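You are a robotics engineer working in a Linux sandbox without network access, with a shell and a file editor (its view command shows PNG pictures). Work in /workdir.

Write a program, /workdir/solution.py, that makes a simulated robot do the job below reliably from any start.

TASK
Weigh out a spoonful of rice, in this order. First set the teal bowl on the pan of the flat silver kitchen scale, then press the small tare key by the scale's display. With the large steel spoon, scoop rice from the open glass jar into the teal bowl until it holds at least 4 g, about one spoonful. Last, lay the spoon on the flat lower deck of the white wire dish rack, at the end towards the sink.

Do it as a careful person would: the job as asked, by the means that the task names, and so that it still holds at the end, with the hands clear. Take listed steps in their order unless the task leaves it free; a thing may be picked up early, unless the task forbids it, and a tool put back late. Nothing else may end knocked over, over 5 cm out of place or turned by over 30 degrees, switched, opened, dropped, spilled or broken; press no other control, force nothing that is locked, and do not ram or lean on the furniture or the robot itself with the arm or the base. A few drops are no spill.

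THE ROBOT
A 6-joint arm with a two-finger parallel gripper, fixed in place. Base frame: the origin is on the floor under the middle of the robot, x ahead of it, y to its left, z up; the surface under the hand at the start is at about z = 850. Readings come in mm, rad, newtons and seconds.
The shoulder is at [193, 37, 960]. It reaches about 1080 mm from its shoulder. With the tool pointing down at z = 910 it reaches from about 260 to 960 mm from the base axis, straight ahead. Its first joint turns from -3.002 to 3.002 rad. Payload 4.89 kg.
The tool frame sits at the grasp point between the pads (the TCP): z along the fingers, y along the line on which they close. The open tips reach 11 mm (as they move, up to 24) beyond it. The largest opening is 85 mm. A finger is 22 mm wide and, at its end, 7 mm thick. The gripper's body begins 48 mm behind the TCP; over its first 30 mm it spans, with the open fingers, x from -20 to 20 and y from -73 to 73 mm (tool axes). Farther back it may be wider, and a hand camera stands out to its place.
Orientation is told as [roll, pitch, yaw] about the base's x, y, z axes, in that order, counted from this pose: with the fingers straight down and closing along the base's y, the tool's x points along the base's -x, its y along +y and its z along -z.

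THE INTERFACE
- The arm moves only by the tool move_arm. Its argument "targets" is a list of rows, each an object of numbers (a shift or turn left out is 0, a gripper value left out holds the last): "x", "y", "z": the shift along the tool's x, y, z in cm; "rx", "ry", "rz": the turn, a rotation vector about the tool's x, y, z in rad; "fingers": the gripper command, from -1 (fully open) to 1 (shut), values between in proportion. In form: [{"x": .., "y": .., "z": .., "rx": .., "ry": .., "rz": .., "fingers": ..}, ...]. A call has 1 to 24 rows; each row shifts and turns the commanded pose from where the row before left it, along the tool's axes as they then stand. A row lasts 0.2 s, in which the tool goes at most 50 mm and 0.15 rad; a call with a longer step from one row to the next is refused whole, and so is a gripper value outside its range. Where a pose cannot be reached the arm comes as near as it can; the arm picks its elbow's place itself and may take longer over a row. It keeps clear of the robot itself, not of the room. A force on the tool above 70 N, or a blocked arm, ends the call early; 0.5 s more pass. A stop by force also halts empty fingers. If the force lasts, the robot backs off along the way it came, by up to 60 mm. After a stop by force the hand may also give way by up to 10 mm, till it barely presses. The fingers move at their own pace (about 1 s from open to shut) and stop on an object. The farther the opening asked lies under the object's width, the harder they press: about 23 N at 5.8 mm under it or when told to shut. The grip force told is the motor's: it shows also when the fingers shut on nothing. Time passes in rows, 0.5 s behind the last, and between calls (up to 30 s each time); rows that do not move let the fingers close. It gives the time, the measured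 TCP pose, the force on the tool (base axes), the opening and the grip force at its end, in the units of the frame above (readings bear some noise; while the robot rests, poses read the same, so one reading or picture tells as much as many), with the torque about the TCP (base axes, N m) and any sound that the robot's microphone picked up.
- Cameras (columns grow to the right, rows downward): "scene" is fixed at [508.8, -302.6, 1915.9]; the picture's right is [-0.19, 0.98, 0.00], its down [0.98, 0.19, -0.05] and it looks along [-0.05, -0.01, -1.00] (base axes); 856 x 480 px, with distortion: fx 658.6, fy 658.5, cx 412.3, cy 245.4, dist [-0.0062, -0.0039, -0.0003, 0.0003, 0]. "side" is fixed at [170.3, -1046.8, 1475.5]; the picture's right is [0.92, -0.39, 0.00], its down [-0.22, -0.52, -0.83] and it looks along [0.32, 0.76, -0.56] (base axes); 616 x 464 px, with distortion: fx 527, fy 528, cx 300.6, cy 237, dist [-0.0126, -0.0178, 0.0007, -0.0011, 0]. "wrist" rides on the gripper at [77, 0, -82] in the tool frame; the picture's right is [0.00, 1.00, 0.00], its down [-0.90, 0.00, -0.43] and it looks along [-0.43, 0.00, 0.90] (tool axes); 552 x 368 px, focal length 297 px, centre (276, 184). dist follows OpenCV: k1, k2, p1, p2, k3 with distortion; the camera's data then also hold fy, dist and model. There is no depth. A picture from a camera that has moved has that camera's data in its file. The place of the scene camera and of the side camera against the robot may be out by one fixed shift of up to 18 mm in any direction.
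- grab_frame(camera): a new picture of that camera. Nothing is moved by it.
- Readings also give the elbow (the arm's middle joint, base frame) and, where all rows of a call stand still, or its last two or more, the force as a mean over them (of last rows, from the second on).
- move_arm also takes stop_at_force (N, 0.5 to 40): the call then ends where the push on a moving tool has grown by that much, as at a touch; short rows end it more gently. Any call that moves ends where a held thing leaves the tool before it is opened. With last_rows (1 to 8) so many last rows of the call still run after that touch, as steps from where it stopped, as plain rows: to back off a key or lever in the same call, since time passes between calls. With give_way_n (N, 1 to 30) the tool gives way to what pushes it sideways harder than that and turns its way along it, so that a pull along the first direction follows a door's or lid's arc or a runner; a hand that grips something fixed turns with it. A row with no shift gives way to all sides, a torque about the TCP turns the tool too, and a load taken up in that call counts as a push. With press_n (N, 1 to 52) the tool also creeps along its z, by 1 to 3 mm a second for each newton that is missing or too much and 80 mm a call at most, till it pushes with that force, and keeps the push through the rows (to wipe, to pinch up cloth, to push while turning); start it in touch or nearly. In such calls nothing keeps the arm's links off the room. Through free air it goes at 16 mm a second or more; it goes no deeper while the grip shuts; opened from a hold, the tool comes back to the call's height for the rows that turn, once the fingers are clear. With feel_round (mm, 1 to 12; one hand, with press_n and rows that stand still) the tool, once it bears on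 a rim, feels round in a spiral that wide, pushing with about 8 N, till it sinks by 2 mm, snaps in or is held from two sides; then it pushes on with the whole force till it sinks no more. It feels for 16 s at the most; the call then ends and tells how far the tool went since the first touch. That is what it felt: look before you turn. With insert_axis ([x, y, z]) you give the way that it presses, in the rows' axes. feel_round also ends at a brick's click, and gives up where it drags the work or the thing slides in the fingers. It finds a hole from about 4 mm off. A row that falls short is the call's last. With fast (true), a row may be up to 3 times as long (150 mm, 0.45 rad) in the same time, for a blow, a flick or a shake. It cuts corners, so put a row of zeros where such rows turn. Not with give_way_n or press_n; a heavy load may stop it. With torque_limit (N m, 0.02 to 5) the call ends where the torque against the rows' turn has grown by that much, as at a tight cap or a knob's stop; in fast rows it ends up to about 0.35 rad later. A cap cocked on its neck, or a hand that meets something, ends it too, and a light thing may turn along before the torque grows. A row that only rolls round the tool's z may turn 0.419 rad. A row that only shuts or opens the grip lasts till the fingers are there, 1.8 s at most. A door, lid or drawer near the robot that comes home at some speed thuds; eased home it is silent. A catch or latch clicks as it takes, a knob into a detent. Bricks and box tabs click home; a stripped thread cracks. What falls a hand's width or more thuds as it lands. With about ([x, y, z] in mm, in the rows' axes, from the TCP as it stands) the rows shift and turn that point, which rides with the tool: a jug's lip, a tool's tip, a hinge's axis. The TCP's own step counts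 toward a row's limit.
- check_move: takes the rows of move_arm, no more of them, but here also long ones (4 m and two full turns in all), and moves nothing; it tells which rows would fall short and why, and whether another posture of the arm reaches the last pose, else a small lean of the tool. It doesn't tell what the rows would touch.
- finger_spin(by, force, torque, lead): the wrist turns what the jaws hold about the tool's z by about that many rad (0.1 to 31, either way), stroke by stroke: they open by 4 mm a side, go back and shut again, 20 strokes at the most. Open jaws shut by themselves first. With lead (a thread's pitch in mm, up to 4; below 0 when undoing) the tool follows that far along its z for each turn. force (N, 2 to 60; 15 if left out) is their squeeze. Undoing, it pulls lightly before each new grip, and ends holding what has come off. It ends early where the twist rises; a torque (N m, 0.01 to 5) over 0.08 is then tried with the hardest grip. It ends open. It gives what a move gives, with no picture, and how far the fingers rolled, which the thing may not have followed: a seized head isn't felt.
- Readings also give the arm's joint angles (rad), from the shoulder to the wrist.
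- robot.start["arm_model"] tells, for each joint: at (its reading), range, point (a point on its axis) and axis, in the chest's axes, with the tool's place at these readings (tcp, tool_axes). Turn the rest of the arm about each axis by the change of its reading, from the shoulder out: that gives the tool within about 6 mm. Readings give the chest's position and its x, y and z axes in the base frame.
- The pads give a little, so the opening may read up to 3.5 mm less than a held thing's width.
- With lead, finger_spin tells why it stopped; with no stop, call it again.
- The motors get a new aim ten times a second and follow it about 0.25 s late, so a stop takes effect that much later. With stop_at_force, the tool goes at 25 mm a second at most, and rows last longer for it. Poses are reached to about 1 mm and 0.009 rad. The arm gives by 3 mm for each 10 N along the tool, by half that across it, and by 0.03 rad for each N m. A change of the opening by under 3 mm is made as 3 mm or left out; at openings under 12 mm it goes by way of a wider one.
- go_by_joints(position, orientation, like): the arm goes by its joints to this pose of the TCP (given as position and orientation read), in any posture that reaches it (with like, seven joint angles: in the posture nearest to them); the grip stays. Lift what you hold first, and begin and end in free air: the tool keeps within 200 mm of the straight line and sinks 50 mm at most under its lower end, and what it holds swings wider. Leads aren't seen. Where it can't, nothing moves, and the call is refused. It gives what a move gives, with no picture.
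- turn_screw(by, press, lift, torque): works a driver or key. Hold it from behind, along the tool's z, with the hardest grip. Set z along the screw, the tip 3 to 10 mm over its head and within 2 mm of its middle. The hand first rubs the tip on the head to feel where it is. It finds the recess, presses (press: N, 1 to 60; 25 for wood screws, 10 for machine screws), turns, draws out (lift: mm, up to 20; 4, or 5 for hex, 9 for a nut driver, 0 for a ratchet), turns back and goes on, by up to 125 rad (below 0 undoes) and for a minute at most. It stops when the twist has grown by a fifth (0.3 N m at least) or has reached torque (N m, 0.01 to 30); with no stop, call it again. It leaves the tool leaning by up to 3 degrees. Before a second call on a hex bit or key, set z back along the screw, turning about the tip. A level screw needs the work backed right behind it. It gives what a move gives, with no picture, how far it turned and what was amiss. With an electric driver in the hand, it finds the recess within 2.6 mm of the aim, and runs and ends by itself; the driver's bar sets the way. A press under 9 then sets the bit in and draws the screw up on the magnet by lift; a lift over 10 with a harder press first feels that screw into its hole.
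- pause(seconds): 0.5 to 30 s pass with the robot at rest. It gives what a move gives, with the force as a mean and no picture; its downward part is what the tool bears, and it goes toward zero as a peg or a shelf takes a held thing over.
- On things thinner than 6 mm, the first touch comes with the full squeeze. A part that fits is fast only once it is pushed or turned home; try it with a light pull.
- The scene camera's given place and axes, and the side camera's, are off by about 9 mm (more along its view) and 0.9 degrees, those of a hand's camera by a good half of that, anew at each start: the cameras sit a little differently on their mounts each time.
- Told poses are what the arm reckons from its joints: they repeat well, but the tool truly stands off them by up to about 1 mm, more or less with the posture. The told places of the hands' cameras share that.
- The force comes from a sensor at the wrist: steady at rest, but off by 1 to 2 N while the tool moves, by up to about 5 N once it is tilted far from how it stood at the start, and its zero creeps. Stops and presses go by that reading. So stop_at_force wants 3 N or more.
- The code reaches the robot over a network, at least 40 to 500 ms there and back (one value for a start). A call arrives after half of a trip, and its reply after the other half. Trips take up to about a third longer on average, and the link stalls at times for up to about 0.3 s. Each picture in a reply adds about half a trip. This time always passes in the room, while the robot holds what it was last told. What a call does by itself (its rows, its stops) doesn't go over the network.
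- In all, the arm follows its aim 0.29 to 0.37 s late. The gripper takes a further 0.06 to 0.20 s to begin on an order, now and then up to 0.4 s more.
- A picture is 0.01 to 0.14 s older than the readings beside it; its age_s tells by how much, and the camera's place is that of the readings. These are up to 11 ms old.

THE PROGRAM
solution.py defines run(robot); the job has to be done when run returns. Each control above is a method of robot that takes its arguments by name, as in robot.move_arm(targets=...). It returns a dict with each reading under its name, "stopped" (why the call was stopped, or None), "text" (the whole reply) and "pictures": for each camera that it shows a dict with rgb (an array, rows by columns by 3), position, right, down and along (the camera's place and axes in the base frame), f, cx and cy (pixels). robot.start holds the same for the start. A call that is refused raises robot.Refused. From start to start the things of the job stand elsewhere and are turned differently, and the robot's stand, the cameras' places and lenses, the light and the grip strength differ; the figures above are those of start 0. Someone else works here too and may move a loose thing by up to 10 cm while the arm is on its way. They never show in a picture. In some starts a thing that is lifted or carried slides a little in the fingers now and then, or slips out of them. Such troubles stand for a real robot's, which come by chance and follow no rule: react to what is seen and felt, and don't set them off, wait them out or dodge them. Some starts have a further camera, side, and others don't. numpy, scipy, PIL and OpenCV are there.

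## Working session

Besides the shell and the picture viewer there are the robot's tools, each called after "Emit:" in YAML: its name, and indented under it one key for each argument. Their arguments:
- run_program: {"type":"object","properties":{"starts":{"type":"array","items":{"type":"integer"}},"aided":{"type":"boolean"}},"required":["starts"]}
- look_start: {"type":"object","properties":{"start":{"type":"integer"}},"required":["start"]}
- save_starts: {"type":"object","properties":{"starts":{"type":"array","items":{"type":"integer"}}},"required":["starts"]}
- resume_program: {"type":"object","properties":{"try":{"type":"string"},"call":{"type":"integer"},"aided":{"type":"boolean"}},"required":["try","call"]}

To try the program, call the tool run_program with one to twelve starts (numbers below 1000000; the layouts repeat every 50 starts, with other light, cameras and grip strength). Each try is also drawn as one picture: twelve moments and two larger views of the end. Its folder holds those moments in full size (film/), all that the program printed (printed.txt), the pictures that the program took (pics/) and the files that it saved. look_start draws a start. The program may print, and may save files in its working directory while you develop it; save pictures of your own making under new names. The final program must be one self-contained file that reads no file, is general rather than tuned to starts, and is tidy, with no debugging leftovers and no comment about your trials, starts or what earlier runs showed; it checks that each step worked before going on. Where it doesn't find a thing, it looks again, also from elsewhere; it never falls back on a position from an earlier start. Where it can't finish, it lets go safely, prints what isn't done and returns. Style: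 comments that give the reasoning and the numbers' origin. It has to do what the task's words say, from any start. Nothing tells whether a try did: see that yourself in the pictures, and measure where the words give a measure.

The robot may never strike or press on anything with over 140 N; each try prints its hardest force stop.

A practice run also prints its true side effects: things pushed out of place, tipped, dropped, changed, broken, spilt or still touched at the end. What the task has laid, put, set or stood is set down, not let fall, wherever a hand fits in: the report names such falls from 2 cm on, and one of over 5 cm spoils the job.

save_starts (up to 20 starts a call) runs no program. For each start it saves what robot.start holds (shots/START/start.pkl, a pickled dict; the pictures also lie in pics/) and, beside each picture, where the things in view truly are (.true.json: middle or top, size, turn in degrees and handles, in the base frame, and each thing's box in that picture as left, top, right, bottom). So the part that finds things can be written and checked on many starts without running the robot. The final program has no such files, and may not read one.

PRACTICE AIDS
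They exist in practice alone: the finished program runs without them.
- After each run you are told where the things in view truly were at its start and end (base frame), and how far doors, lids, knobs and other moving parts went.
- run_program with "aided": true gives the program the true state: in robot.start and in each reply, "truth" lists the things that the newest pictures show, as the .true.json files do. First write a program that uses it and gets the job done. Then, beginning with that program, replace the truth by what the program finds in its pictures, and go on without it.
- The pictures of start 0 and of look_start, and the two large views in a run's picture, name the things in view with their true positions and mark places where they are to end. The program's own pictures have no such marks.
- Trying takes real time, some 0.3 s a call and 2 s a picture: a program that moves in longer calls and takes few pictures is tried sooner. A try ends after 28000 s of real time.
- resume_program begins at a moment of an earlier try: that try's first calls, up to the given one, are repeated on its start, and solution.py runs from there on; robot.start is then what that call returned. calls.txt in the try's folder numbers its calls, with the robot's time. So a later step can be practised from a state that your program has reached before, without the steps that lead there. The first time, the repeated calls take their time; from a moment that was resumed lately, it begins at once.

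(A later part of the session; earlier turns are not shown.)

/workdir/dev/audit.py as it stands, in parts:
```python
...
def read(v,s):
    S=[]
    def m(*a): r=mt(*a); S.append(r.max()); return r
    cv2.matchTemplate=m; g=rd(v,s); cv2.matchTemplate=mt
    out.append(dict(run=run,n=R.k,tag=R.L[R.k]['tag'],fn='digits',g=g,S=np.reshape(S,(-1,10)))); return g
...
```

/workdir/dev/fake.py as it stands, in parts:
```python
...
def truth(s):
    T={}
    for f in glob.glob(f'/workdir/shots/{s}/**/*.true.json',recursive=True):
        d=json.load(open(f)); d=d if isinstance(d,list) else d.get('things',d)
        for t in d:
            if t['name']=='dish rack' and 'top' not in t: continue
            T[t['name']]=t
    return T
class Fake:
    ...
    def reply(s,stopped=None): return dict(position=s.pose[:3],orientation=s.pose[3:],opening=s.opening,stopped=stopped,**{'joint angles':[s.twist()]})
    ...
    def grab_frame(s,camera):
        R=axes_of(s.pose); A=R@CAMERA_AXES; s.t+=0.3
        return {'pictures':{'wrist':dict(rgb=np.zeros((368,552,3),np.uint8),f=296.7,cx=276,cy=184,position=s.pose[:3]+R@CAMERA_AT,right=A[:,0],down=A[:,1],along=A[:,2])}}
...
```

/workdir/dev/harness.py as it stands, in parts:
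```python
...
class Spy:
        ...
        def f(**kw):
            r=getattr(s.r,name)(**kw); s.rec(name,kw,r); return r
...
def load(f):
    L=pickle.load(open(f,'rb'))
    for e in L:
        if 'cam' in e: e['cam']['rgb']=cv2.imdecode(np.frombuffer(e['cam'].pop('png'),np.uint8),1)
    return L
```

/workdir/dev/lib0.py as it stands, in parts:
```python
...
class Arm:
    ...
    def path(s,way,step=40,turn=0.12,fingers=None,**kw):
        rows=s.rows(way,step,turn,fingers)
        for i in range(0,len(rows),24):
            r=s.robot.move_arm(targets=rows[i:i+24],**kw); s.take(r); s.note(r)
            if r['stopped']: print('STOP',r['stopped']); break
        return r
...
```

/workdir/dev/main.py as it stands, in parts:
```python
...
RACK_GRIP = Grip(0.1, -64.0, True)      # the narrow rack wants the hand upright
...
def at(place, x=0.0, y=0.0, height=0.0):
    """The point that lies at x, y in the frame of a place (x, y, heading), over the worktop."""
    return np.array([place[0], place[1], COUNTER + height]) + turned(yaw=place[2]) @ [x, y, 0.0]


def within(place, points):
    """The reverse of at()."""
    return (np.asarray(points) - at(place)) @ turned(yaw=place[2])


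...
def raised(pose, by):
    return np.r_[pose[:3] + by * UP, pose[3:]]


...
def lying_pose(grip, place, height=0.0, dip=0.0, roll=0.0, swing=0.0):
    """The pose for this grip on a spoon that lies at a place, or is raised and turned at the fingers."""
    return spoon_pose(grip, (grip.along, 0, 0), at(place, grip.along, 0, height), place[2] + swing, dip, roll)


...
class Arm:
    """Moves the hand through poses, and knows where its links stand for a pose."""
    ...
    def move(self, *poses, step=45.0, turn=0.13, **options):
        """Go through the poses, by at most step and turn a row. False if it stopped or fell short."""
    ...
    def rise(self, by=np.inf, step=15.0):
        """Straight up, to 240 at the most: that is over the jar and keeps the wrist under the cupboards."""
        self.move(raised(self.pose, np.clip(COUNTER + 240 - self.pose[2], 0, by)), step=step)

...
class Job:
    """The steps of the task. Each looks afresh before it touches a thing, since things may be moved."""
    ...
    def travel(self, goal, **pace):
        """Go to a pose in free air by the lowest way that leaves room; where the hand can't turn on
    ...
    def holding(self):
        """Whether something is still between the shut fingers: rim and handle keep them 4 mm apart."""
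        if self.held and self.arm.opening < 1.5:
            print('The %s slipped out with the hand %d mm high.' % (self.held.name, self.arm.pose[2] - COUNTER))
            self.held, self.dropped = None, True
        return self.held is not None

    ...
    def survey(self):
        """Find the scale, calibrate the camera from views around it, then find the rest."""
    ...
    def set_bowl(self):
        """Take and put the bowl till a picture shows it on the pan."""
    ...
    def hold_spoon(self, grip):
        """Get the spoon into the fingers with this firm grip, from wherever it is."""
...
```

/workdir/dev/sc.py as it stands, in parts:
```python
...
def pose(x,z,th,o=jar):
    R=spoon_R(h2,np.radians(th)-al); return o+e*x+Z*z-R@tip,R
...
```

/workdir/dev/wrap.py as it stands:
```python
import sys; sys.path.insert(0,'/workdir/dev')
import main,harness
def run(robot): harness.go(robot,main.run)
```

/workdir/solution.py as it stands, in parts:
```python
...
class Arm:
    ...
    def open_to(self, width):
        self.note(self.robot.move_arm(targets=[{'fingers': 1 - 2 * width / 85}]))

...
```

View /workdir/dev/m1.png

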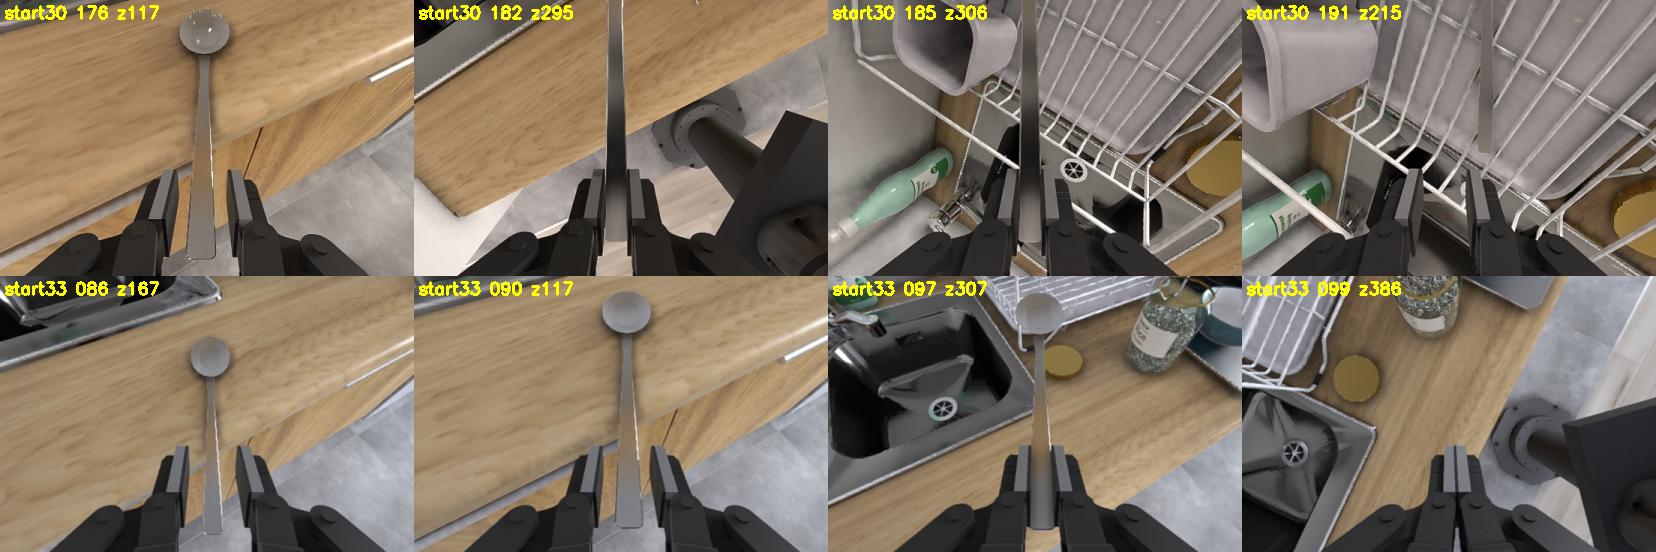

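```bash
cd /workdir/dev; cat res.py; cat harness.py; grep -h "left the tool" ../runs/0[23]*/printed.txt | sed 's/STOP [0-9]* //; s/stopped in row.*//' | sort | uniq -c | sort -rn
```

```text
"""Resume helper: rebuilds the job's knowledge from an earlier log."""
import sys; sys.path.insert(0,'/workdir/dev')
import numpy as np,harness,pickle,types
from main import *
def rebuild(robot,run,call,held=None):
    L=harness.load(f'/workdir/runs/{run}/log.pkl'); T=L[call]['truth']; k=int(run.split('start')[1])%50
    st=pickle.load(open(f'/workdir/shots/{k}/start.pkl','rb'))
    robot.start=dict(robot.start,arm_model=st['arm_model']); robot.start.setdefault('chest position',st['chest position'])
    J=Job(robot); op=85; V=[]
    for e in L[:call]:
        op=e.get('opening',op)
        if 'cam' in e and e['tag'].startswith('survey/look_at'): V.append(View(e['cam'],op,np.zeros(6)))
    J.mount=calibrated(V)
    J.rack=np.r_[T['dish rack']['top'][:2],np.radians(T['dish rack']['yaw']+90)]
    J.scale.place=np.r_[T['kitchen scale pan']['top'][:2],np.radians(T['kitchen scale pan']['yaw']+90)]
    for t,n in((J.bowl,'bowl'),(J.jar,'rice jar'),(J.lid,'lid'),(J.spoon,'spoon')): t.place=np.r_[T[n]['centre'][:2],np.radians(T[n]['yaw'])*(n=='spoon')]
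    if held: J.held,J.taken,J.grip=J.spoon,held,held
    return J
"""Development wrapper: logs every call with the truth and the pictures."""
import pickle,cv2,numpy as np,inspect,time,traceback
class Spy:
    def __init__(s,robot):
        s.r=robot; s.start=robot.start; s.Refused=robot.Refused; s.log=[]; s.truth={}; s.clicked=False; s.n=0
        s.rec('start',{},robot.start)
    def rec(s,name,kw,r):
        for t in r.get('truth') or []: s.truth[t['name']+(' body' if t['name']=='dish rack' and 'top' not in t else '')]=t
        if r.get('heard') and 'click' in str(r['heard']): s.clicked=True
        tag='/'.join(f.function for f in inspect.stack()[::-1] if f.filename.endswith(('main.py','solution.py','main_019.py','exp_deep.py')) and f.function not in('run','<listcomp>','<lambda>'))
        e={k:v for k,v in r.items() if k not in('pictures','truth','text','arm_model')}
        e.update(n=s.n,name=name,tag=tag,truth={k:v for k,v in s.truth.items() if k in('bowl','spoon','rice jar','kitchen scale pan','dish rack','dish rack body','lid','kitchen scale tare button')},fresh=[t['name'] for t in r.get('truth') or []],rows=len(kw.get('targets',())),opt={k:v for k,v in kw.items() if k!='targets'})
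        c=(r.get('pictures') or {}).get('wrist')
        if c is not None and name!='move_arm': e['cam']=dict({k:v for k,v in c.items() if k!='rgb'},png=cv2.imencode('.png',c['rgb'])[1].tobytes())
        s.log.append(e); s.n+=1
        if r.get('heard') and 'click' not in str(r['heard']): print('HEARD',r['heard'],tag,e['n'])
        if r.get('stopped') and 'stop_at_force' not in kw: print('STOP',e['n'],tag,str(r['stopped'])[:150])
        for k in r:
            if 'leant' in k or 'out of reach' in k: print('NOTE',e['n'],tag,k,str(r[k])[-60:])
    def __getattr__(s,name):
        def f(**kw):
            r=getattr(s.r,name)(**kw); s.rec(name,kw,r); return r
        return f
    def save(s): pickle.dump(s.log,open('log.pkl','wb'))
def go(robot,run):
    s=Spy(robot); t=time.time()
    try: run(s)
    except Exception: print(traceback.format_exc()[-900:])
    s.save(); print('calls',s.n,'pics',sum('cam' in e for e in s.log),'t',s.log[-1].get('time_s'),'real',round(time.time()-t))
def load(f):
    L=pickle.load(open(f,'rb'))
    for e in L:
        if 'cam' in e: e['cam']['rgb']=cv2.imdecode(np.frombuffer(e['cam'].pop('png'),np.uint8),1)
    return L
      7 fill_bowl/hold_spoon/lay_on_edge/slide_spoon/move 
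      3 fill_bowl/hold_spoon/take_spoon/move 
      2 fill_bowl/scoop/come_by/travel/move 
      2  
      1 swing/move 
      1 rack_spoon/hold_spoon/take_spoon/move 
      1 rack_spoon/hold_spoon/lift_spoon/<genexpr>/travel/move 
      1 move 
      1 lay/move 
      1 go/rack_spoon/hold_spoon/lift_spoon/<genexpr>/travel/move 
      1 go/move 
      1 go/lift_spoon/<genexpr>/travel/move 
      1 fill_bowl/hold_spoon/lift_spoon/<genexpr>/travel/move 
```

Emit:
save_starts:
  starts: [30,33]

```text
shots/30: start.pkl, pics/000_scene.true.json, pics/000_wrist.true.json, pics/000_side.true.json
shots/33: start.pkl, pics/000_scene.true.json, pics/000_wrist.true.json, pics/000_side.true.json
```

```bash
cd /workdir/dev; cp wrap.py ../solution.py
```

```text
(no output)
```

Emit:
run_program:
  starts: [30,33]
  aided: true

```text
start 30: the program ran to its end; ended at 435 s after 223 calls; force stops 0; side effects: none; picture: runs/040_start30/film.png
truly, at the start (base frame, mm): bowl middle [592.0, -88.0, 880.0], turned 85.0 degrees; kitchen scale pan top [212.0, -571.0, 868.0], turned -135.0 degrees; kitchen scale tare button middle [99.0, -536.0, 869.0], slid to -0.0 (shut 0.0, open 2.0); spoon middle [396.0, -246.0, 853.0], turned -135.0 degrees; rice jar middle [360.0, -437.0, 924.0], turned 58.0 degrees; dish rack top [596.0, -603.0, 901.0], turned -135.0 degrees; kitchen scale middle [199.0, -558.0, 859.0], turned -135.0 degrees; hob power key middle [99.0, -667.0, 856.0], slid to -0.0 (shut 0.0, open 2.0); back ring key middle [60.0, -706.0, 856.0], slid to -0.0 (shut 0.0, open 2.0); front ring key middle [21.0, -745.0, 856.0], slid to -0.0 (shut 0.0, open 2.0)
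truly, at the end (base frame, mm): bowl middle [212.0, -572.0, 898.0], turned 84.0 degrees; kitchen scale pan top [212.0, -571.0, 868.0], turned -135.0 degrees; kitchen scale tare button middle [99.0, -536.0, 869.0], slid to -0.0 (shut 0.0, open 2.0); spoon middle [598.0, -601.0, 905.0], turned -109.0 degrees; rice jar middle [360.0, -437.0, 924.0], turned 58.0 degrees; dish rack top [596.0, -603.0, 901.0], turned -135.0 degrees; cutlery cup middle [686.0, -675.0, 948.0], turned -135.0 degrees; dish rack middle [547.0, -695.0, 988.0], turned -135.0 degrees; lid middle [496.0, -416.0, 858.0], turned 135.0 degrees; drip tray middle [547.0, -695.0, 869.0], turned -135.0 degrees; tap spout middle [897.0, -359.0, 902.0], turned to 0.0 degrees (shut -28.0, open 28.0); washing-up liquid middle [984.0, -467.0, 963.0], turned -135.0 degrees; kitchen tap middle [955.0, -359.0, 943.0], turned to -0.0 degrees (shut 0.0, open 28.0)
truly, parts that move: kitchen scale tare button slides from 0 (shut) to 2 (open) mm: -0 at the start, -0 to 2 on the way, -0 at the end; hob power key slides from 0 (shut) to 2 (open) mm: -0 at the start, -0 to -0 on the way, -0 at the end; back ring key slides from 0 (shut) to 2 (open) mm: -0 at the start, -0 to -0 on the way, -0 at the end; front ring key slides from 0 (shut) to 2 (open) mm: -0 at the start, -0 to -0 on the way, -0 at the end; hob minus key slides from 0 (shut) to 2 (open) mm: -0 at the start, -0 to -0 on the way, -0 at the end; tap spout turns from -28 (shut) to 28 (open) degrees: 0 at the start, 0 to 0 on the way, 0 at the end; left sink cupboard door turns from 0 (shut) to 88 (open) degrees: 0 at the start, 0 to 0 on the way, 0 at the end; hob plus key slides from 0 (shut) to 2 (open) mm: -0 at the start, -0 to -0 on the way, -0 at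 the end
NOTE 2 survey/move out of reach, approached as far as the arm can  would meet the robot's body; short by 8.0 mm and 0.087 rad)
The scale shows 0 g.
The scale shows 0 g.
The scale shows 2 g.
The scale shows 3 g.
The scale shows 5 g.
Done.
calls 224 pics 62 t 434.8 real 1977

start 33: the program ran to its end; ended at 347 s after 157 calls; force stops 0; side effects: none; picture: runs/040_start33/film.png
truly, at the start (base frame, mm): bowl middle [626.0, -81.0, 880.0], turned 56.0 degrees; kitchen scale pan top [257.0, -581.0, 868.0], turned -132.0 degrees; kitchen scale tare button middle [143.0, -552.0, 869.0], slid to -0.0 (shut 0.0, open 2.0); spoon middle [426.0, -248.0, 853.0], turned -132.0 degrees; rice jar middle [381.0, -487.0, 924.0], turned 123.0 degrees; dish rack top [642.0, -596.0, 901.0], turned -132.0 degrees; lid middle [533.0, -413.0, 858.0], turned 138.0 degrees
truly, at the end (base frame, mm): bowl middle [260.0, -581.0, 898.0], turned 59.0 degrees; kitchen scale pan top [257.0, -581.0, 868.0], turned -132.0 degrees; kitchen scale tare button middle [143.0, -552.0, 869.0], slid to -0.0 (shut 0.0, open 2.0); spoon middle [646.0, -592.0, 905.0], turned -106.0 degrees; rice jar middle [381.0, -487.0, 924.0], turned 123.0 degrees; dish rack top [642.0, -596.0, 901.0], turned -132.0 degrees; cutlery cup middle [735.0, -664.0, 948.0], turned -132.0 degrees; dish rack middle [597.0, -690.0, 988.0], turned -132.0 degrees; lid middle [533.0, -413.0, 858.0], turned 138.0 degrees; drip tray middle [597.0, -690.0, 869.0], turned -132.0 degrees; tap spout middle [931.0, -338.0, 902.0], turned to 0.0 degrees (shut -28.0, open 28.0); washing-up liquid middle [1023.0, -442.0, 963.0], turned -132.0 degrees; kitchen tap middle [989.0, -336.0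, 943.0], turned to -0.0 degrees (shut 0.0, open 28.0)
truly, parts that move: kitchen scale tare button slides from 0 (shut) to 2 (open) mm: -0 at the start, -0 to 1.2 on the way, -0 at the end; hob power key slides from 0 (shut) to 2 (open) mm: -0 at the start, -0 to -0 on the way, -0 at the end; back ring key slides from 0 (shut) to 2 (open) mm: -0 at the start, -0 to -0 on the way, -0 at the end; front ring key slides from 0 (shut) to 2 (open) mm: -0 at the start, -0 to -0 on the way, -0 at the end; hob minus key slides from 0 (shut) to 2 (open) mm: -0 at the start, -0 to -0 on the way, -0 at the end; tap spout turns from -28 (shut) to 28 (open) degrees: 0 at the start, 0 to 0 on the way, 0 at the end; left sink cupboard door turns from 0 (shut) to 88 (open) degrees: 0 at the start, 0 to 0 on the way, 0 at the end; hob plus key slides from 0 (shut) to 2 (open) mm: -0 at the start, -0 to -0 on the way, -0 at the end
STOP 73 fill_bowl/hold_spoon/take_spoon/move stopped in row 3: the held thing left the tool; the commanded pose is now the measured one
The scale shows 0 g.
The scale shows 3 g.
The scale shows 5 g.
Done.
calls 158 pics 44 t 347.2 real 1513
```

```bash
cd /workdir/dev; cat > exp_30.py <<'E'
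import sys; sys.path.insert(0,'/workdir/dev')
import harness,pickle
from main import *
def go(robot):
    st=pickle.load(open('/workdir/shots/30/start.pkl','rb'))
    robot.start=dict(robot.start,arm_model=st['arm_model']); robot.start.setdefault('chest position',st['chest position'])
    arm=Arm(robot); rack=np.array([596,-603,np.radians(-45)])
    def say(w):
        robot.grab_frame(camera='wrist'); s=robot.truth['spoon']; print(w,within(rack,arm.pose[:3]).round(),within(rack,s['centre']).round(),round(s['yaw']+45),s['tilt'],arm.reply['wrist_force'],arm.opening)
    say('start'); robot.grab_frame(camera='side')
    for k in range(4): arm.rise(15); say('rise')
def run(robot): harness.go(robot,go)
E
cp exp_30.py ../solution.py
```

```text
(no output)
```

Emit:
resume_program:
  try: "038_start30"
  call: 155
  aided: true

```text
start 30: the program ran to its end; ended at 313 s after 10 calls; force stops 0; side effects: spoon was dropped, not set down; spoon was let fall 5 cm into its place; picture: runs/041_start30/film.png
truly, at the start (base frame, mm): bowl middle [592.0, -88.0, 880.0], turned 85.0 degrees; kitchen scale pan top [212.0, -571.0, 868.0], turned -135.0 degrees; kitchen scale tare button middle [99.0, -536.0, 869.0], slid to -0.0 (shut 0.0, open 2.0); spoon middle [396.0, -246.0, 853.0], turned -135.0 degrees; rice jar middle [360.0, -437.0, 924.0], turned 58.0 degrees; dish rack top [596.0, -603.0, 901.0], turned -135.0 degrees; kitchen scale middle [199.0, -558.0, 859.0], turned -135.0 degrees; hob power key middle [99.0, -667.0, 856.0], slid to -0.0 (shut 0.0, open 2.0); back ring key middle [60.0, -706.0, 856.0], slid to -0.0 (shut 0.0, open 2.0); front ring key middle [21.0, -745.0, 856.0], slid to -0.0 (shut 0.0, open 2.0)
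truly, at the end (base frame, mm): bowl middle [214.0, -567.0, 898.0], turned 85.0 degrees; kitchen scale pan top [212.0, -571.0, 868.0], turned -135.0 degrees; kitchen scale tare button middle [99.0, -536.0, 869.0], slid to -0.0 (shut 0.0, open 2.0); spoon middle [591.0, -612.0, 905.0], turned -107.0 degrees; rice jar middle [360.0, -437.0, 924.0], turned 58.0 degrees; dish rack top [596.0, -603.0, 901.0], turned -135.0 degrees; cutlery cup middle [686.0, -675.0, 948.0], turned -135.0 degrees; dish rack middle [547.0, -695.0, 988.0], turned -135.0 degrees; lid middle [496.0, -416.0, 858.0], turned 135.0 degrees; drip tray middle [547.0, -695.0, 869.0], turned -135.0 degrees; tap spout middle [897.0, -359.0, 902.0], turned to 0.0 degrees (shut -28.0, open 28.0); washing-up liquid middle [984.0, -467.0, 963.0], turned -135.0 degrees; kitchen tap middle [955.0, -359.0, 943.0], turned to -0.0 degrees (shut 0.0, open 28.0); kitchen scale middle [199.0, -558.0, 859.0], turned -135.0 degrees
truly, parts that move: kitchen scale tare button slides from 0 (shut) to 2 (open) mm: -0 at the start, -0 to 2 on the way, -0 at the end; hob power key slides from 0 (shut) to 2 (open) mm: -0 at the start, -0 to -0 on the way, -0 at the end; back ring key slides from 0 (shut) to 2 (open) mm: -0 at the start, -0 to -0 on the way, -0 at the end; front ring key slides from 0 (shut) to 2 (open) mm: -0 at the start, -0 to -0 on the way, -0 at the end; hob minus key slides from 0 (shut) to 2 (open) mm: -0 at the start, -0 to -0 on the way, -0 at the end; tap spout turns from -28 (shut) to 28 (open) degrees: 0 at the start, 0 to 0 on the way, 0 at the end; kitchen tap turns from 0 (shut) to 28 (open) degrees: -0 at the start, -0 to -0 on the way, -0 at the end
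start [-39.  55.  84.] [  3. -10.  55.] -62 0 [0.4, -0.7, -1.1] 23.6
rise [-39.  55.  99.] [  3. -10.  55.] -62 0 [0.2, -0.8, -0.8] 23.6
rise [-39.  55. 114.] [  3. -10.  55.] -62 0 [-0.4, -0.4, -1.0] 23.6
rise [-39.  56. 129.] [  3. -10.  55.] -62 0 [-0.2, -0.3, -1.0] 23.6
rise [-39.  56. 144.] [  3. -10.  55.] -62 0 [-0.1, -1.0, -0.7] 23.6
calls 11 pics 5 t None real 17
```

```bash
cd /workdir/dev; python3 - <<'E'
s=open('exp_30.py').read()
s=s.replace("    for k in range(4): arm.rise(15); say('rise')\n","    arm.open_to(24); say('open')\n")
open('exp_30.py','w').write(s)
E
cp exp_30.py ../solution.py
```

```text
(no output)
```

Emit:
resume_program:
  try: "038_start30"
  call: 154
  aided: true

```text
start 30: the program ran to its end; ended at 309 s after 4 calls; force stops 0; side effects: none; picture: runs/042_start30/film.png
truly, at the start (base frame, mm): bowl middle [592.0, -88.0, 880.0], turned 85.0 degrees; kitchen scale pan top [212.0, -571.0, 868.0], turned -135.0 degrees; kitchen scale tare button middle [99.0, -536.0, 869.0], slid to -0.0 (shut 0.0, open 2.0); spoon middle [396.0, -246.0, 853.0], turned -135.0 degrees; rice jar middle [360.0, -437.0, 924.0], turned 58.0 degrees; dish rack top [596.0, -603.0, 901.0], turned -135.0 degrees; kitchen scale middle [199.0, -558.0, 859.0], turned -135.0 degrees; hob power key middle [99.0, -667.0, 856.0], slid to -0.0 (shut 0.0, open 2.0); back ring key middle [60.0, -706.0, 856.0], slid to -0.0 (shut 0.0, open 2.0); front ring key middle [21.0, -745.0, 856.0], slid to -0.0 (shut 0.0, open 2.0)
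truly, at the end (base frame, mm): bowl middle [214.0, -567.0, 898.0], turned 85.0 degrees; kitchen scale pan top [212.0, -571.0, 868.0], turned -135.0 degrees; kitchen scale tare button middle [99.0, -536.0, 869.0], slid to -0.0 (shut 0.0, open 2.0); spoon middle [590.0, -614.0, 905.0], turned -110.0 degrees; rice jar middle [360.0, -437.0, 924.0], turned 58.0 degrees; dish rack top [596.0, -603.0, 901.0], turned -135.0 degrees; cutlery cup middle [686.0, -675.0, 948.0], turned -135.0 degrees; dish rack middle [547.0, -695.0, 988.0], turned -135.0 degrees; lid middle [496.0, -416.0, 858.0], turned 135.0 degrees; drip tray middle [547.0, -695.0, 869.0], turned -135.0 degrees; tap spout middle [897.0, -359.0, 902.0], turned to 0.0 degrees (shut -28.0, open 28.0); washing-up liquid middle [984.0, -467.0, 963.0], turned -135.0 degrees; kitchen tap middle [955.0, -359.0, 943.0], turned to -0.0 degrees (shut 0.0, open 28.0); kitchen scale middle [199.0, -558.0, 859.0], turned -135.0 degrees
truly, parts that move: kitchen scale tare button slides from 0 (shut) to 2 (open) mm: -0 at the start, -0 to 2 on the way, -0 at the end; hob power key slides from 0 (shut) to 2 (open) mm: -0 at the start, -0 to -0 on the way, -0 at the end; back ring key slides from 0 (shut) to 2 (open) mm: -0 at the start, -0 to -0 on the way, -0 at the end; front ring key slides from 0 (shut) to 2 (open) mm: -0 at the start, -0 to -0 on the way, -0 at the end; hob minus key slides from 0 (shut) to 2 (open) mm: -0 at the start, -0 to -0 on the way, -0 at the end; tap spout turns from -28 (shut) to 28 (open) degrees: 0 at the start, 0 to 0 on the way, 0 at the end; kitchen tap turns from 0 (shut) to 28 (open) degrees: -0 at the start, -0 to -0 on the way, -0 at the end
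start [-39.  55.  84.] [-4.  1. 66.] -63 24 [0.3, -0.1, 1.7] 12.1
open [-39.  55.  84.] [  4. -12.  55.] -65 0 [-0.5, -0.8, -0.6] 23.6
calls 5 pics 2 t None real 11
```

```bash
cd /workdir/dev; cat > exp_30.py <<'E'
import sys; sys.path.insert(0,'/workdir/dev')
import harness,pickle
from main import *
def go(robot):
    st=pickle.load(open('/workdir/shots/30/start.pkl','rb'))
    robot.start=dict(robot.start,arm_model=st['arm_model']); robot.start.setdefault('chest position',st['chest position'])
    arm=Arm(robot); rack=np.array([596,-603,np.radians(-45)])
    def say(w):
        r=robot.pause(seconds=0.5); robot.grab_frame(camera='wrist'); s=robot.truth['spoon']; print(w,within(rack,arm.pose[:3]).round(1),within(rack,s['centre']).round(1),round(s['yaw']+45),s['tilt'],r['wrist_force'],r['moment'],arm.opening)
    say('start')
    for k in range(4): arm.move(raised(arm.pose,1.5)); say('up')
    arm.open_to(24); say('open')
def run(robot): harness.go(robot,go)
E
cp exp_30.py ../solution.py; python3 - <<'E'
import cv2,glob,numpy as np
fs=sorted(glob.glob('/workdir/runs/042_start30/pics/*.png')); print([f[-13:] for f in fs])
im=[cv2.imread(f) for f in fs if 'wrist' in f][-2:]
cv2.imwrite('m1.png',np.hstack(im))
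E
```

```text
['190_wrist.png', '/191_side.png', '193_wrist.png']
```

Emit:
resume_program:
  try: "038_start30"
  call: 154
  aided: true

```text
start 30: the program ran to its end; ended at 320 s after 17 calls; force stops 0; side effects: none; picture: runs/043_start30/film.png
truly, at the start (base frame, mm): bowl middle [592.0, -88.0, 880.0], turned 85.0 degrees; kitchen scale pan top [212.0, -571.0, 868.0], turned -135.0 degrees; kitchen scale tare button middle [99.0, -536.0, 869.0], slid to -0.0 (shut 0.0, open 2.0); spoon middle [396.0, -246.0, 853.0], turned -135.0 degrees; rice jar middle [360.0, -437.0, 924.0], turned 58.0 degrees; dish rack top [596.0, -603.0, 901.0], turned -135.0 degrees; kitchen scale middle [199.0, -558.0, 859.0], turned -135.0 degrees; hob power key middle [99.0, -667.0, 856.0], slid to -0.0 (shut 0.0, open 2.0); back ring key middle [60.0, -706.0, 856.0], slid to -0.0 (shut 0.0, open 2.0); front ring key middle [21.0, -745.0, 856.0], slid to -0.0 (shut 0.0, open 2.0)
truly, at the end (base frame, mm): bowl middle [214.0, -567.0, 898.0], turned 85.0 degrees; kitchen scale pan top [212.0, -571.0, 868.0], turned -135.0 degrees; kitchen scale tare button middle [99.0, -536.0, 869.0], slid to -0.0 (shut 0.0, open 2.0); spoon middle [596.0, -590.0, 905.0], turned -113.0 degrees; rice jar middle [360.0, -437.0, 924.0], turned 58.0 degrees; dish rack top [596.0, -603.0, 901.0], turned -135.0 degrees; cutlery cup middle [686.0, -675.0, 948.0], turned -135.0 degrees; dish rack middle [547.0, -695.0, 988.0], turned -135.0 degrees; lid middle [496.0, -416.0, 858.0], turned 135.0 degrees; drip tray middle [547.0, -695.0, 869.0], turned -135.0 degrees; tap spout middle [897.0, -359.0, 902.0], turned to 0.0 degrees (shut -28.0, open 28.0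); washing-up liquid middle [984.0, -467.0, 963.0], turned -135.0 degrees; kitchen tap middle [955.0, -359.0, 943.0], turned to -0.0 degrees (shut 0.0, open 28.0); kitchen scale middle [199.0, -558.0, 859.0], turned -135.0 degrees
truly, parts that move: kitchen scale tare button slides from 0 (shut) to 2 (open) mm: -0 at the start, -0 to -0 on the way, -0 at the end; hob power key slides from 0 (shut) to 2 (open) mm: -0 at the start, -0 to -0 on the way, -0 at the end; back ring key slides from 0 (shut) to 2 (open) mm: -0 at the start, -0 to -0 on the way, -0 at the end; front ring key slides from 0 (shut) to 2 (open) mm: -0 at the start, -0 to -0 on the way, -0 at the end; tap spout turns from -28 (shut) to 28 (open) degrees: 0 at the start, 0 to 0 on the way, 0 at the end; kitchen tap turns from 0 (shut) to 28 (open) degrees: -0 at the start, -0 to -0 on the way, -0 at the end
start [-38.5  55.4  84.1] [-4.2  1.4 66. ] -63 24 [0.6, 0.0, 1.6] [-0.25, 0.1, 0.09] 12.1
up [-38.5  55.2  85. ] [-4.2  1.4 67. ] -63 24 [-0.3, -0.7, -0.3] [0.03, -0.02, 0.06] 12.1
up [-38.5  55.4  86.3] [-4.2  1.4 68. ] -63 24 [-0.1, -0.5, -1.1] [0.12, -0.01, 0.05] 12.1
up [-38.5  55.6  88.2] [-4.2  1.4 70. ] -63 24 [0.0, -0.7, -1.3] [0.13, -0.01, 0.05] 12.1
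up [-38.6  55.6  89.5] [-4.2  1.4 71. ] -63 24 [-0.2, -0.5, -1.0] [0.11, -0.02, 0.04] 12.1
open [-38.6  55.6  89.6] [-9.2  9.2 55. ] -68 0 [-0.2, -0.6, -0.5] [0.08, -0.01, 0.04] 23.6
calls 18 pics 6 t None real 55
```

View /workdir/dev/m1.png

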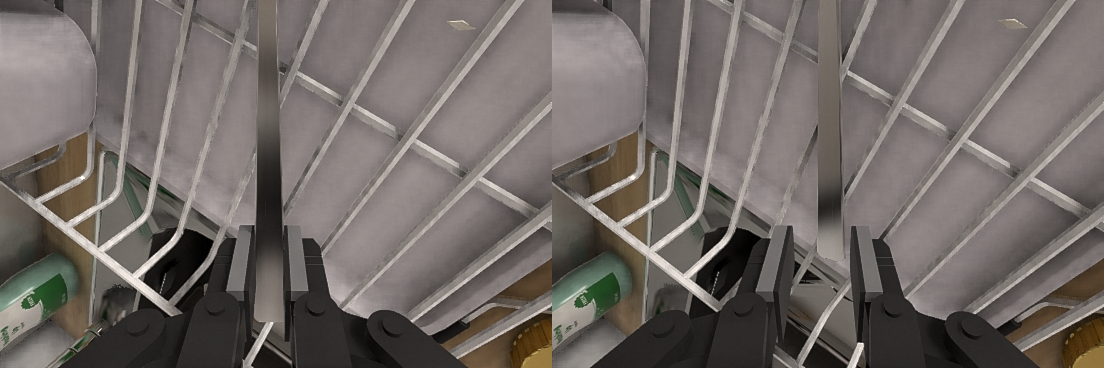

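```bash
cd /workdir/dev; cat > exp_kick.py <<'E'
import sys; sys.path.insert(0,'/workdir/dev')
import harness,pickle
from main import *
def go(robot):
    J=Job(robot); arm=J.arm; J.survey(); J.set_bowl(); out=[]
    def st():
        s=robot.truth['spoon']; return [*within(J.rack,s['centre']),s['yaw']-np.degrees(J.rack[2]),s['tilt'],arm.reply['wrist_force'][2]]
    for k in range(30):
        J.hold_spoon(RACK_GRIP)
        place=np.r_[at(J.rack,-360,190)[:2],J.rack[2]-1.1]
        v=k%3
        down=lying_pose(RACK_GRIP,place,20-1.5*(v>0),dip=0.13,roll=0.42)
        if not J.travel(raised(down,30),step=30): continue
        arm.move(down,step=5,stop_at_force=15)
        if v: arm.move(raised(arm.pose,2.5))
        if not J.holding(): arm.rise(60); continue
        a=st(); arm.open_to(24 if v<2 else 16); b=st(); J.held=None; J.spoon.place=place; arm.open_to(24); arm.rise(60); c=st(); arm.rise(100)
        out.append((v,a,b,c)); pickle.dump(out,open('kick.pkl','wb'))
def run(robot): harness.go(robot,go)
E
cp exp_kick.py ../solution.py; cat > t_kick.py <<'E'
import sys,glob,pickle,numpy as np
for f in sorted(glob.glob('../runs/'+sys.argv[1]+'/kick.pkl')):
    o=pickle.load(open(f,'rb'))
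    for v in sorted({x[0] for x in o}):
        r=[x for x in o if x[0]==v]
        print(f[8:-9],v,'F %.1f'%np.mean([a[5]-b[5] for _,a,b,c in r]),' '.join('%d%s'%(np.hypot(c[0]-a[0],c[1]-a[1]),'F' if c[4]>90 else '') for _,a,b,c in r))
E
```

```text
(no output)
```

Emit:
run_program:
  starts: [30,58,19]
  aided: true

```text
start 30: the program ran to its end; ended at 2136 s after 1370 calls; force stops 0; side effects: none; picture: runs/044_start30/film.png
truly, at the start (base frame, mm): bowl middle [592.0, -88.0, 880.0], turned 85.0 degrees; kitchen scale pan top [212.0, -571.0, 868.0], turned -135.0 degrees; kitchen scale tare button middle [99.0, -536.0, 869.0], slid to -0.0 (shut 0.0, open 2.0); spoon middle [396.0, -246.0, 853.0], turned -135.0 degrees; rice jar middle [360.0, -437.0, 924.0], turned 58.0 degrees; dish rack top [596.0, -603.0, 901.0], turned -135.0 degrees; kitchen scale middle [199.0, -558.0, 859.0], turned -135.0 degrees; hob power key middle [99.0, -667.0, 856.0], slid to -0.0 (shut 0.0, open 2.0); back ring key middle [60.0, -706.0, 856.0], slid to -0.0 (shut 0.0, open 2.0); front ring key middle [21.0, -745.0, 856.0], slid to -0.0 (shut 0.0, open 2.0)
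truly, at the end (base frame, mm): bowl middle [212.0, -569.0, 898.0], turned 84.0 degrees; kitchen scale pan top [212.0, -571.0, 868.0], turned -135.0 degrees; kitchen scale tare button middle [99.0, -536.0, 869.0], slid to -0.0 (shut 0.0, open 2.0); spoon middle [495.0, -215.0, 853.0], turned -101.0 degrees; rice jar middle [360.0, -437.0, 924.0], turned 58.0 degrees; dish rack top [596.0, -603.0, 901.0], turned -135.0 degrees; lid middle [496.0, -416.0, 858.0], turned 135.0 degrees
truly, parts that move: kitchen scale tare button slides from 0 (shut) to 2 (open) mm: -0 at the start, -0 to -0 on the way, -0 at the end; hob power key slides from 0 (shut) to 2 (open) mm: -0 at the start, -0 to -0 on the way, -0 at the end; back ring key slides from 0 (shut) to 2 (open) mm: -0 at the start, -0 to -0 on the way, -0 at the end; front ring key slides from 0 (shut) to 2 (open) mm: -0 at the start, -0 to -0 on the way, -0 at the end; hob minus key slides from 0 (shut) to 2 (open) mm: -0 at the start, -0 to -0 on the way, -0 at the end; tap spout turns from -28 (shut) to 28 (open) degrees: 0 at the start, 0 to 0 on the way, 0 at the end; left sink cupboard door turns from 0 (shut) to 88 (open) degrees: 0 at the start, 0 to 0 on the way, 0 at the end
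poon slipped out with the hand 45 mm high.
STOP 525 go/hold_spoon/lift_spoon/<genexpr>/travel/move stopped in row 5: the held thing left the tool; the commanded pose is now the measured one
The spoon slipped out with the hand 45 mm high.
STOP 656 go/hold_spoon/take_spoon/move stopped in row 3: the held thing left the tool; the commanded pose is now the measured one
STOP 727 go/hold_spoon/lay_on_edge/slide_spoon/move stopped in row 11: the held thing left the tool; the commanded pose is now the measured one
The spoon slipped out with the hand 29 mm high.
STOP 739 go/hold_spoon/lay_on_edge/slide_spoon/move stopped in row 12: the held thing left the tool; the commanded pose is now the measured one
The spoon slipped out with the hand 29 mm high.
STOP 911 go/hold_spoon/lay_on_edge/slide_spoon/move stopped in row 12: the held thing left the tool; the commanded pose is now the measured one
The spoon slipped out with the hand 29 mm high.
STOP 938 go/hold_spoon/lift_spoon/<genexpr>/travel/move stopped in row 7: the held thing left the tool; the commanded pose is now the measured one
The spoon slipped out with the hand 189 mm high.
STOP 1018 go/hold_spoon/lay_on_edge/slide_spoon/move stopped in row 6: the held thing left the tool; the commanded pose is now the measured one
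The spoon slipped out with the hand 29 mm high.
STOP 1030 go/hold_spoon/lay_on_edge/slide_spoon/move stopped in row 7: the held thing left the tool; the commanded pose is now the measured one
The spoon slipped out with the hand 29 mm high.
STOP 1078 go/hold_spoon/lay_on_edge/slide_spoon/move stopped in row 7: the held thing left the tool; the commanded pose is now the measured one
The spoon slipped out with the hand 29 mm high.
STOP 1268 go/hold_spoon/lay_on_edge/slide_spoon/move stopped in row 9: the held thing left the tool; the commanded pose is now the measured one
The spoon slipped out with the hand 29 mm high.
STOP 1330 go/hold_spoon/lift_spoon/<genexpr>/travel/move stopped in row 5: the held thing left the tool; the commanded pose is now the measured one
The spoon slipped out with the hand 45 mm high.
STOP 1341 go/hold_spoon/lay_on_edge/slide_spoon/move stopped in row 13: the held thing left the tool; the commanded pose is now the measured one
The spoon slipped out with the hand 29 mm high.
STOP 1370 go/travel/move stopped in row 8: the held thing left the tool; the commanded pose is now the measured one
The spoon slipped out with the hand 63 mm high.
calls 1371 pics 317 t 2136.2 real 6254

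start 58: the program ran to its end; ended at 1951 s after 1144 calls; force stops 0; side effects: spoon on the floor; spoon was dropped, not set down; spoon was let fall 82 cm into its place; picture: runs/044_start58/film.png
truly, at the start (base frame, mm): bowl middle [610.0, -155.0, 880.0], turned -178.0 degrees; kitchen scale pan top [170.0, -564.0, 868.0], turned -138.0 degrees; kitchen scale tare button middle [59.0, -524.0, 869.0], slid to -0.0 (shut 0.0, open 2.0); spoon middle [385.0, -279.0, 853.0], turned -133.0 degrees; rice jar middle [289.0, -434.0, 924.0], turned -80.0 degrees; dish rack top [551.0, -618.0, 901.0], turned -138.0 degrees; lid middle [462.0, -425.0, 858.0], turned 132.0 degrees
truly, at the end (base frame, mm): bowl middle [168.0, -563.0, 898.0], turned -177.0 degrees; kitchen scale pan top [170.0, -564.0, 868.0], turned -138.0 degrees; kitchen scale tare button middle [59.0, -524.0, 869.0], slid to -0.0 (shut 0.0, open 2.0); spoon middle [302.0, -17.0, 3.0], turned -123.0 degrees; rice jar middle [289.0, -434.0, 924.0], turned -80.0 degrees; dish rack top [551.0, -618.0, 901.0], turned -138.0 degrees; lid middle [462.0, -425.0, 858.0], turned 132.0 degrees; kitchen scale middle [157.0, -551.0, 859.0], turned -138.0 degrees; dish rack middle [497.0, -707.0, 988.0], turned -138.0 degrees
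truly, parts that move: kitchen scale tare button slides from 0 (shut) to 2 (open) mm: -0 at the start, -0 to -0 on the way, -0 at the end; hob power key slides from 0 (shut) to 2 (open) mm: -0 at the start, -0 to -0 on the way, -0 at the end; back ring key slides from 0 (shut) to 2 (open) mm: -0 at the start, -0 to -0 on the way, -0 at the end; front ring key slides from 0 (shut) to 2 (open) mm: -0 at the start, -0 to -0 on the way, -0 at the end; tap spout turns from -28 (shut) to 28 (open) degrees: 0 at the start, 0 to 0 on the way, 0 at the end; kitchen tap turns from 0 (shut) to 28 (open) degrees: -0 at the start, -0 to -0 on the way, -0 at the end; hob minus key slides from 0 (shut) to 2 (open) mm: -0 at the start, -0 to -0 on the way, -0 at the end; left sink cupboard door turns from 0 (shut) to 88 (open) degrees: 0 at the start, 0 to 0 on the way, 0 at the end
/take_spoon/move stopped in row 3: the held thing left the tool; the commanded pose is now the measured one
STOP 463 go/hold_spoon/lay_on_edge/slide_spoon/move stopped in row 8: the held thing left the tool; the commanded pose is now the measured one
The spoon slipped out with the hand 29 mm high.
STOP 475 go/hold_spoon/lay_on_edge/slide_spoon/move stopped in row 9: the held thing left the tool; the commanded pose is now the measured one
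The spoon slipped out with the hand 29 mm high.
STOP 754 go/travel/move stopped in row 8: the held thing left the tool; the commanded pose is now the measured one
The spoon slipped out with the hand 62 mm high.
STOP 780 go/hold_spoon/take_spoon/move stopped in row 3: the held thing left the tool; the commanded pose is now the measured one
STOP 888 go/hold_spoon/lay_on_edge/slide_spoon/move stopped in row 6: the held thing left the tool; the commanded pose is now the measured one
The spoon slipped out with the hand 30 mm high.
STOP 900 go/hold_spoon/lay_on_edge/slide_spoon/move stopped in row 12: the held thing left the tool; the commanded pose is now the measured one
The spoon slipped out with the hand 29 mm high.
STOP 912 go/hold_spoon/lay_on_edge/slide_spoon/move stopped in row 12: the held thing left the tool; the commanded pose is now the measured one
The spoon slipped out with the hand 30 mm high.
STOP 981 go/hold_spoon/lay_on_edge/slide_spoon/move stopped in row 7: the held thing left the tool; the commanded pose is now the measured one
The spoon slipped out with the hand 30 mm high.
STOP 1079 go/travel/move stopped in row 8: the held thing left the tool; the commanded pose is now the measured one
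The spoon slipped out with the hand 62 mm high.
STOP 1126 go/hold_spoon/lay_on_edge/slide_spoon/move stopped in row 14: the held thing left the tool; the commanded pose is now the measured one
The spoon slipped out with the hand 29 mm high.
HEARD thud, thud go/hold_spoon/lay_on_edge/slide_spoon/release_spoon/rise/move 1127
Traceback (most recent call last):
  File "/workdir/dev/harness.py", line 27, in go
    try: run(s)
         ~~~^^^
  File "solution.py", line 9, in go
    J.hold_spoon(RACK_GRIP)
    ~~~~~~~~~~~~^^^^^^^^^^^
  File "/workdir/dev/main.py", line 1065, in hold_spoon
    self.search(self.spoon)
    ~~~~~~~~~~~^^^^^^^^^^^^
  File "/workdir/dev/main.py", line 742, in search
    raise Stuck('the %s is nowhere in sight' % thing.name)
main.Stuck: the spoon is nowhere in sight

calls 1145 pics 278 t None real 5743

start 19: the program ran to its end; ended at 1932 s after 1219 calls; force stops 0; side effects: none; picture: runs/044_start19/film.png
truly, at the start (base frame, mm): bowl middle [688.0, -123.0, 880.0], turned -173.0 degrees; kitchen scale pan top [288.0, -594.0, 868.0], turned -132.0 degrees; kitchen scale tare button middle [174.0, -566.0, 869.0], slid to -0.0 (shut 0.0, open 2.0); spoon middle [442.0, -325.0, 853.0], turned 162.0 degrees; rice jar middle [376.0, -447.0, 924.0], turned 77.0 degrees; dish rack top [674.0, -604.0, 901.0], turned -132.0 degrees; kitchen scale middle [275.0, -582.0, 859.0], turned -132.0 degrees; hob power key middle [181.0, -697.0, 856.0], slid to -0.0 (shut 0.0, open 2.0); back ring key middle [145.0, -738.0, 856.0], slid to -0.0 (shut 0.0, open 2.0)
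truly, at the end (base frame, mm): bowl middle [289.0, -591.0, 898.0], turned -171.0 degrees; kitchen scale pan top [288.0, -594.0, 868.0], turned -132.0 degrees; kitchen scale tare button middle [174.0, -566.0, 869.0], slid to -0.0 (shut 0.0, open 2.0); spoon middle [534.0, -221.0, 853.0], turned -106.0 degrees; rice jar middle [376.0, -447.0, 924.0], turned 77.0 degrees; dish rack top [674.0, -604.0, 901.0], turned -132.0 degrees; lid middle [563.0, -423.0, 858.0], turned 138.0 degrees
truly, parts that move: kitchen scale tare button slides from 0 (shut) to 2 (open) mm: -0 at the start, -0 to -0 on the way, -0 at the end; hob power key slides from 0 (shut) to 2 (open) mm: -0 at the start, -0 to -0 on the way, -0 at the end; back ring key slides from 0 (shut) to 2 (open) mm: -0 at the start, -0 to -0 on the way, -0 at the end; front ring key slides from 0 (shut) to 2 (open) mm: -0 at the start, -0 to -0 on the way, -0 at the end; hob minus key slides from 0 (shut) to 2 (open) mm: -0 at the start, -0 to -0 on the way, -0 at the end; tap spout turns from -28 (shut) to 28 (open) degrees: 0 at the start, 0 to 0 on the way, 0 at the end; kitchen tap turns from 0 (shut) to 28 (open) degrees: -0 at the start, -0 to -0 on the way, -0 at the end; hob plus key slides from 0 (shut) to 2 (open) mm: -0 at the start, -0 to -0 on the way, -0 at the end
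STOP 46 go/hold_spoon/lay_on_edge/slide_spoon/move stopped in row 8: the held thing left the tool; the commanded pose is now the measured one
The spoon slipped out with the hand 29 mm high.
STOP 129 go/hold_spoon/lay_on_edge/slide_spoon/move stopped in row 5: the held thing left the tool; the commanded pose is now the measured one
The spoon slipped out with the hand 29 mm high.
STOP 141 go/hold_spoon/lay_on_edge/slide_spoon/move stopped in row 8: the held thing left the tool; the commanded pose is now the measured one
The spoon slipped out with the hand 29 mm high.
STOP 260 go/hold_spoon/lay_on_edge/slide_spoon/move stopped in row 8: the held thing left the tool; the commanded pose is now the measured one
The spoon slipped out with the hand 29 mm high.
STOP 486 go/hold_spoon/lay_on_edge/slide_spoon/move stopped in row 14: the held thing left the tool; the commanded pose is now the measured one
The spoon slipped out with the hand 29 mm high.
STOP 547 go/hold_spoon/take_spoon/move stopped in row 3: the held thing left the tool; the commanded pose is now the measured one
STOP 583 go/hold_spoon/lay_on_edge/slide_spoon/move stopped in row 14: the held thing left the tool; the commanded pose is now the measured one
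The spoon slipped out with the hand 29 mm high.
The spoon slipped out with the hand 35 mm high.
STOP 842 go/hold_spoon/lay_on_edge/slide_spoon/move stopped in row 14: the held thing left the tool; the commanded pose is now the measured one
The spoon slipped out with the hand 29 mm high.
STOP 890 go/hold_spoon/lift_spoon/<genexpr>/travel/move stopped in row 5: the held thing left the tool; the commanded pose is now the measured one
The spoon slipped out with the hand 46 mm high.
STOP 974 go/hold_spoon/lay_on_edge/slide_spoon/move stopped in row 7: the held thing left the tool; the commanded pose is now the measured one
The spoon slipped out with the hand 29 mm high.
STOP 1093 go/hold_spoon/lay_on_edge/slide_spoon/move stopped in row 14: the held thing left the tool; the commanded pose is now the measured one
The spoon slipped out with the hand 29 mm high.
calls 1220 pics 283 t 1931.5 real 5701
```

```bash
cd /workdir/dev; python3 t_kick.py '044_*'
```

```text
044_start19 0 F 2.1 6 5 6 6 4 5 5 5 5 6
044_start19 1 F 0.9 6 3 5 6 5 5 6 6 5 4
044_start19 2 F 0.5 5 5 5 5 5 5 5 5 5
044_start30 0 F 2.3 3 3 5 4 5 4 6 3 7 4
044_start30 1 F 0.2 6 6 7 6 5 7 3 5 6 6
044_start30 2 F 0.3 4 6 5 6 6 4 4 4 8
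044_start58 0 F 2.0 5 3 6 6 6 6 4 5
044_start58 1 F -0.5 5 6 6 7 6 7 6 7
044_start58 2 F -0.3 6 6 6 5 6 3 6 4
```

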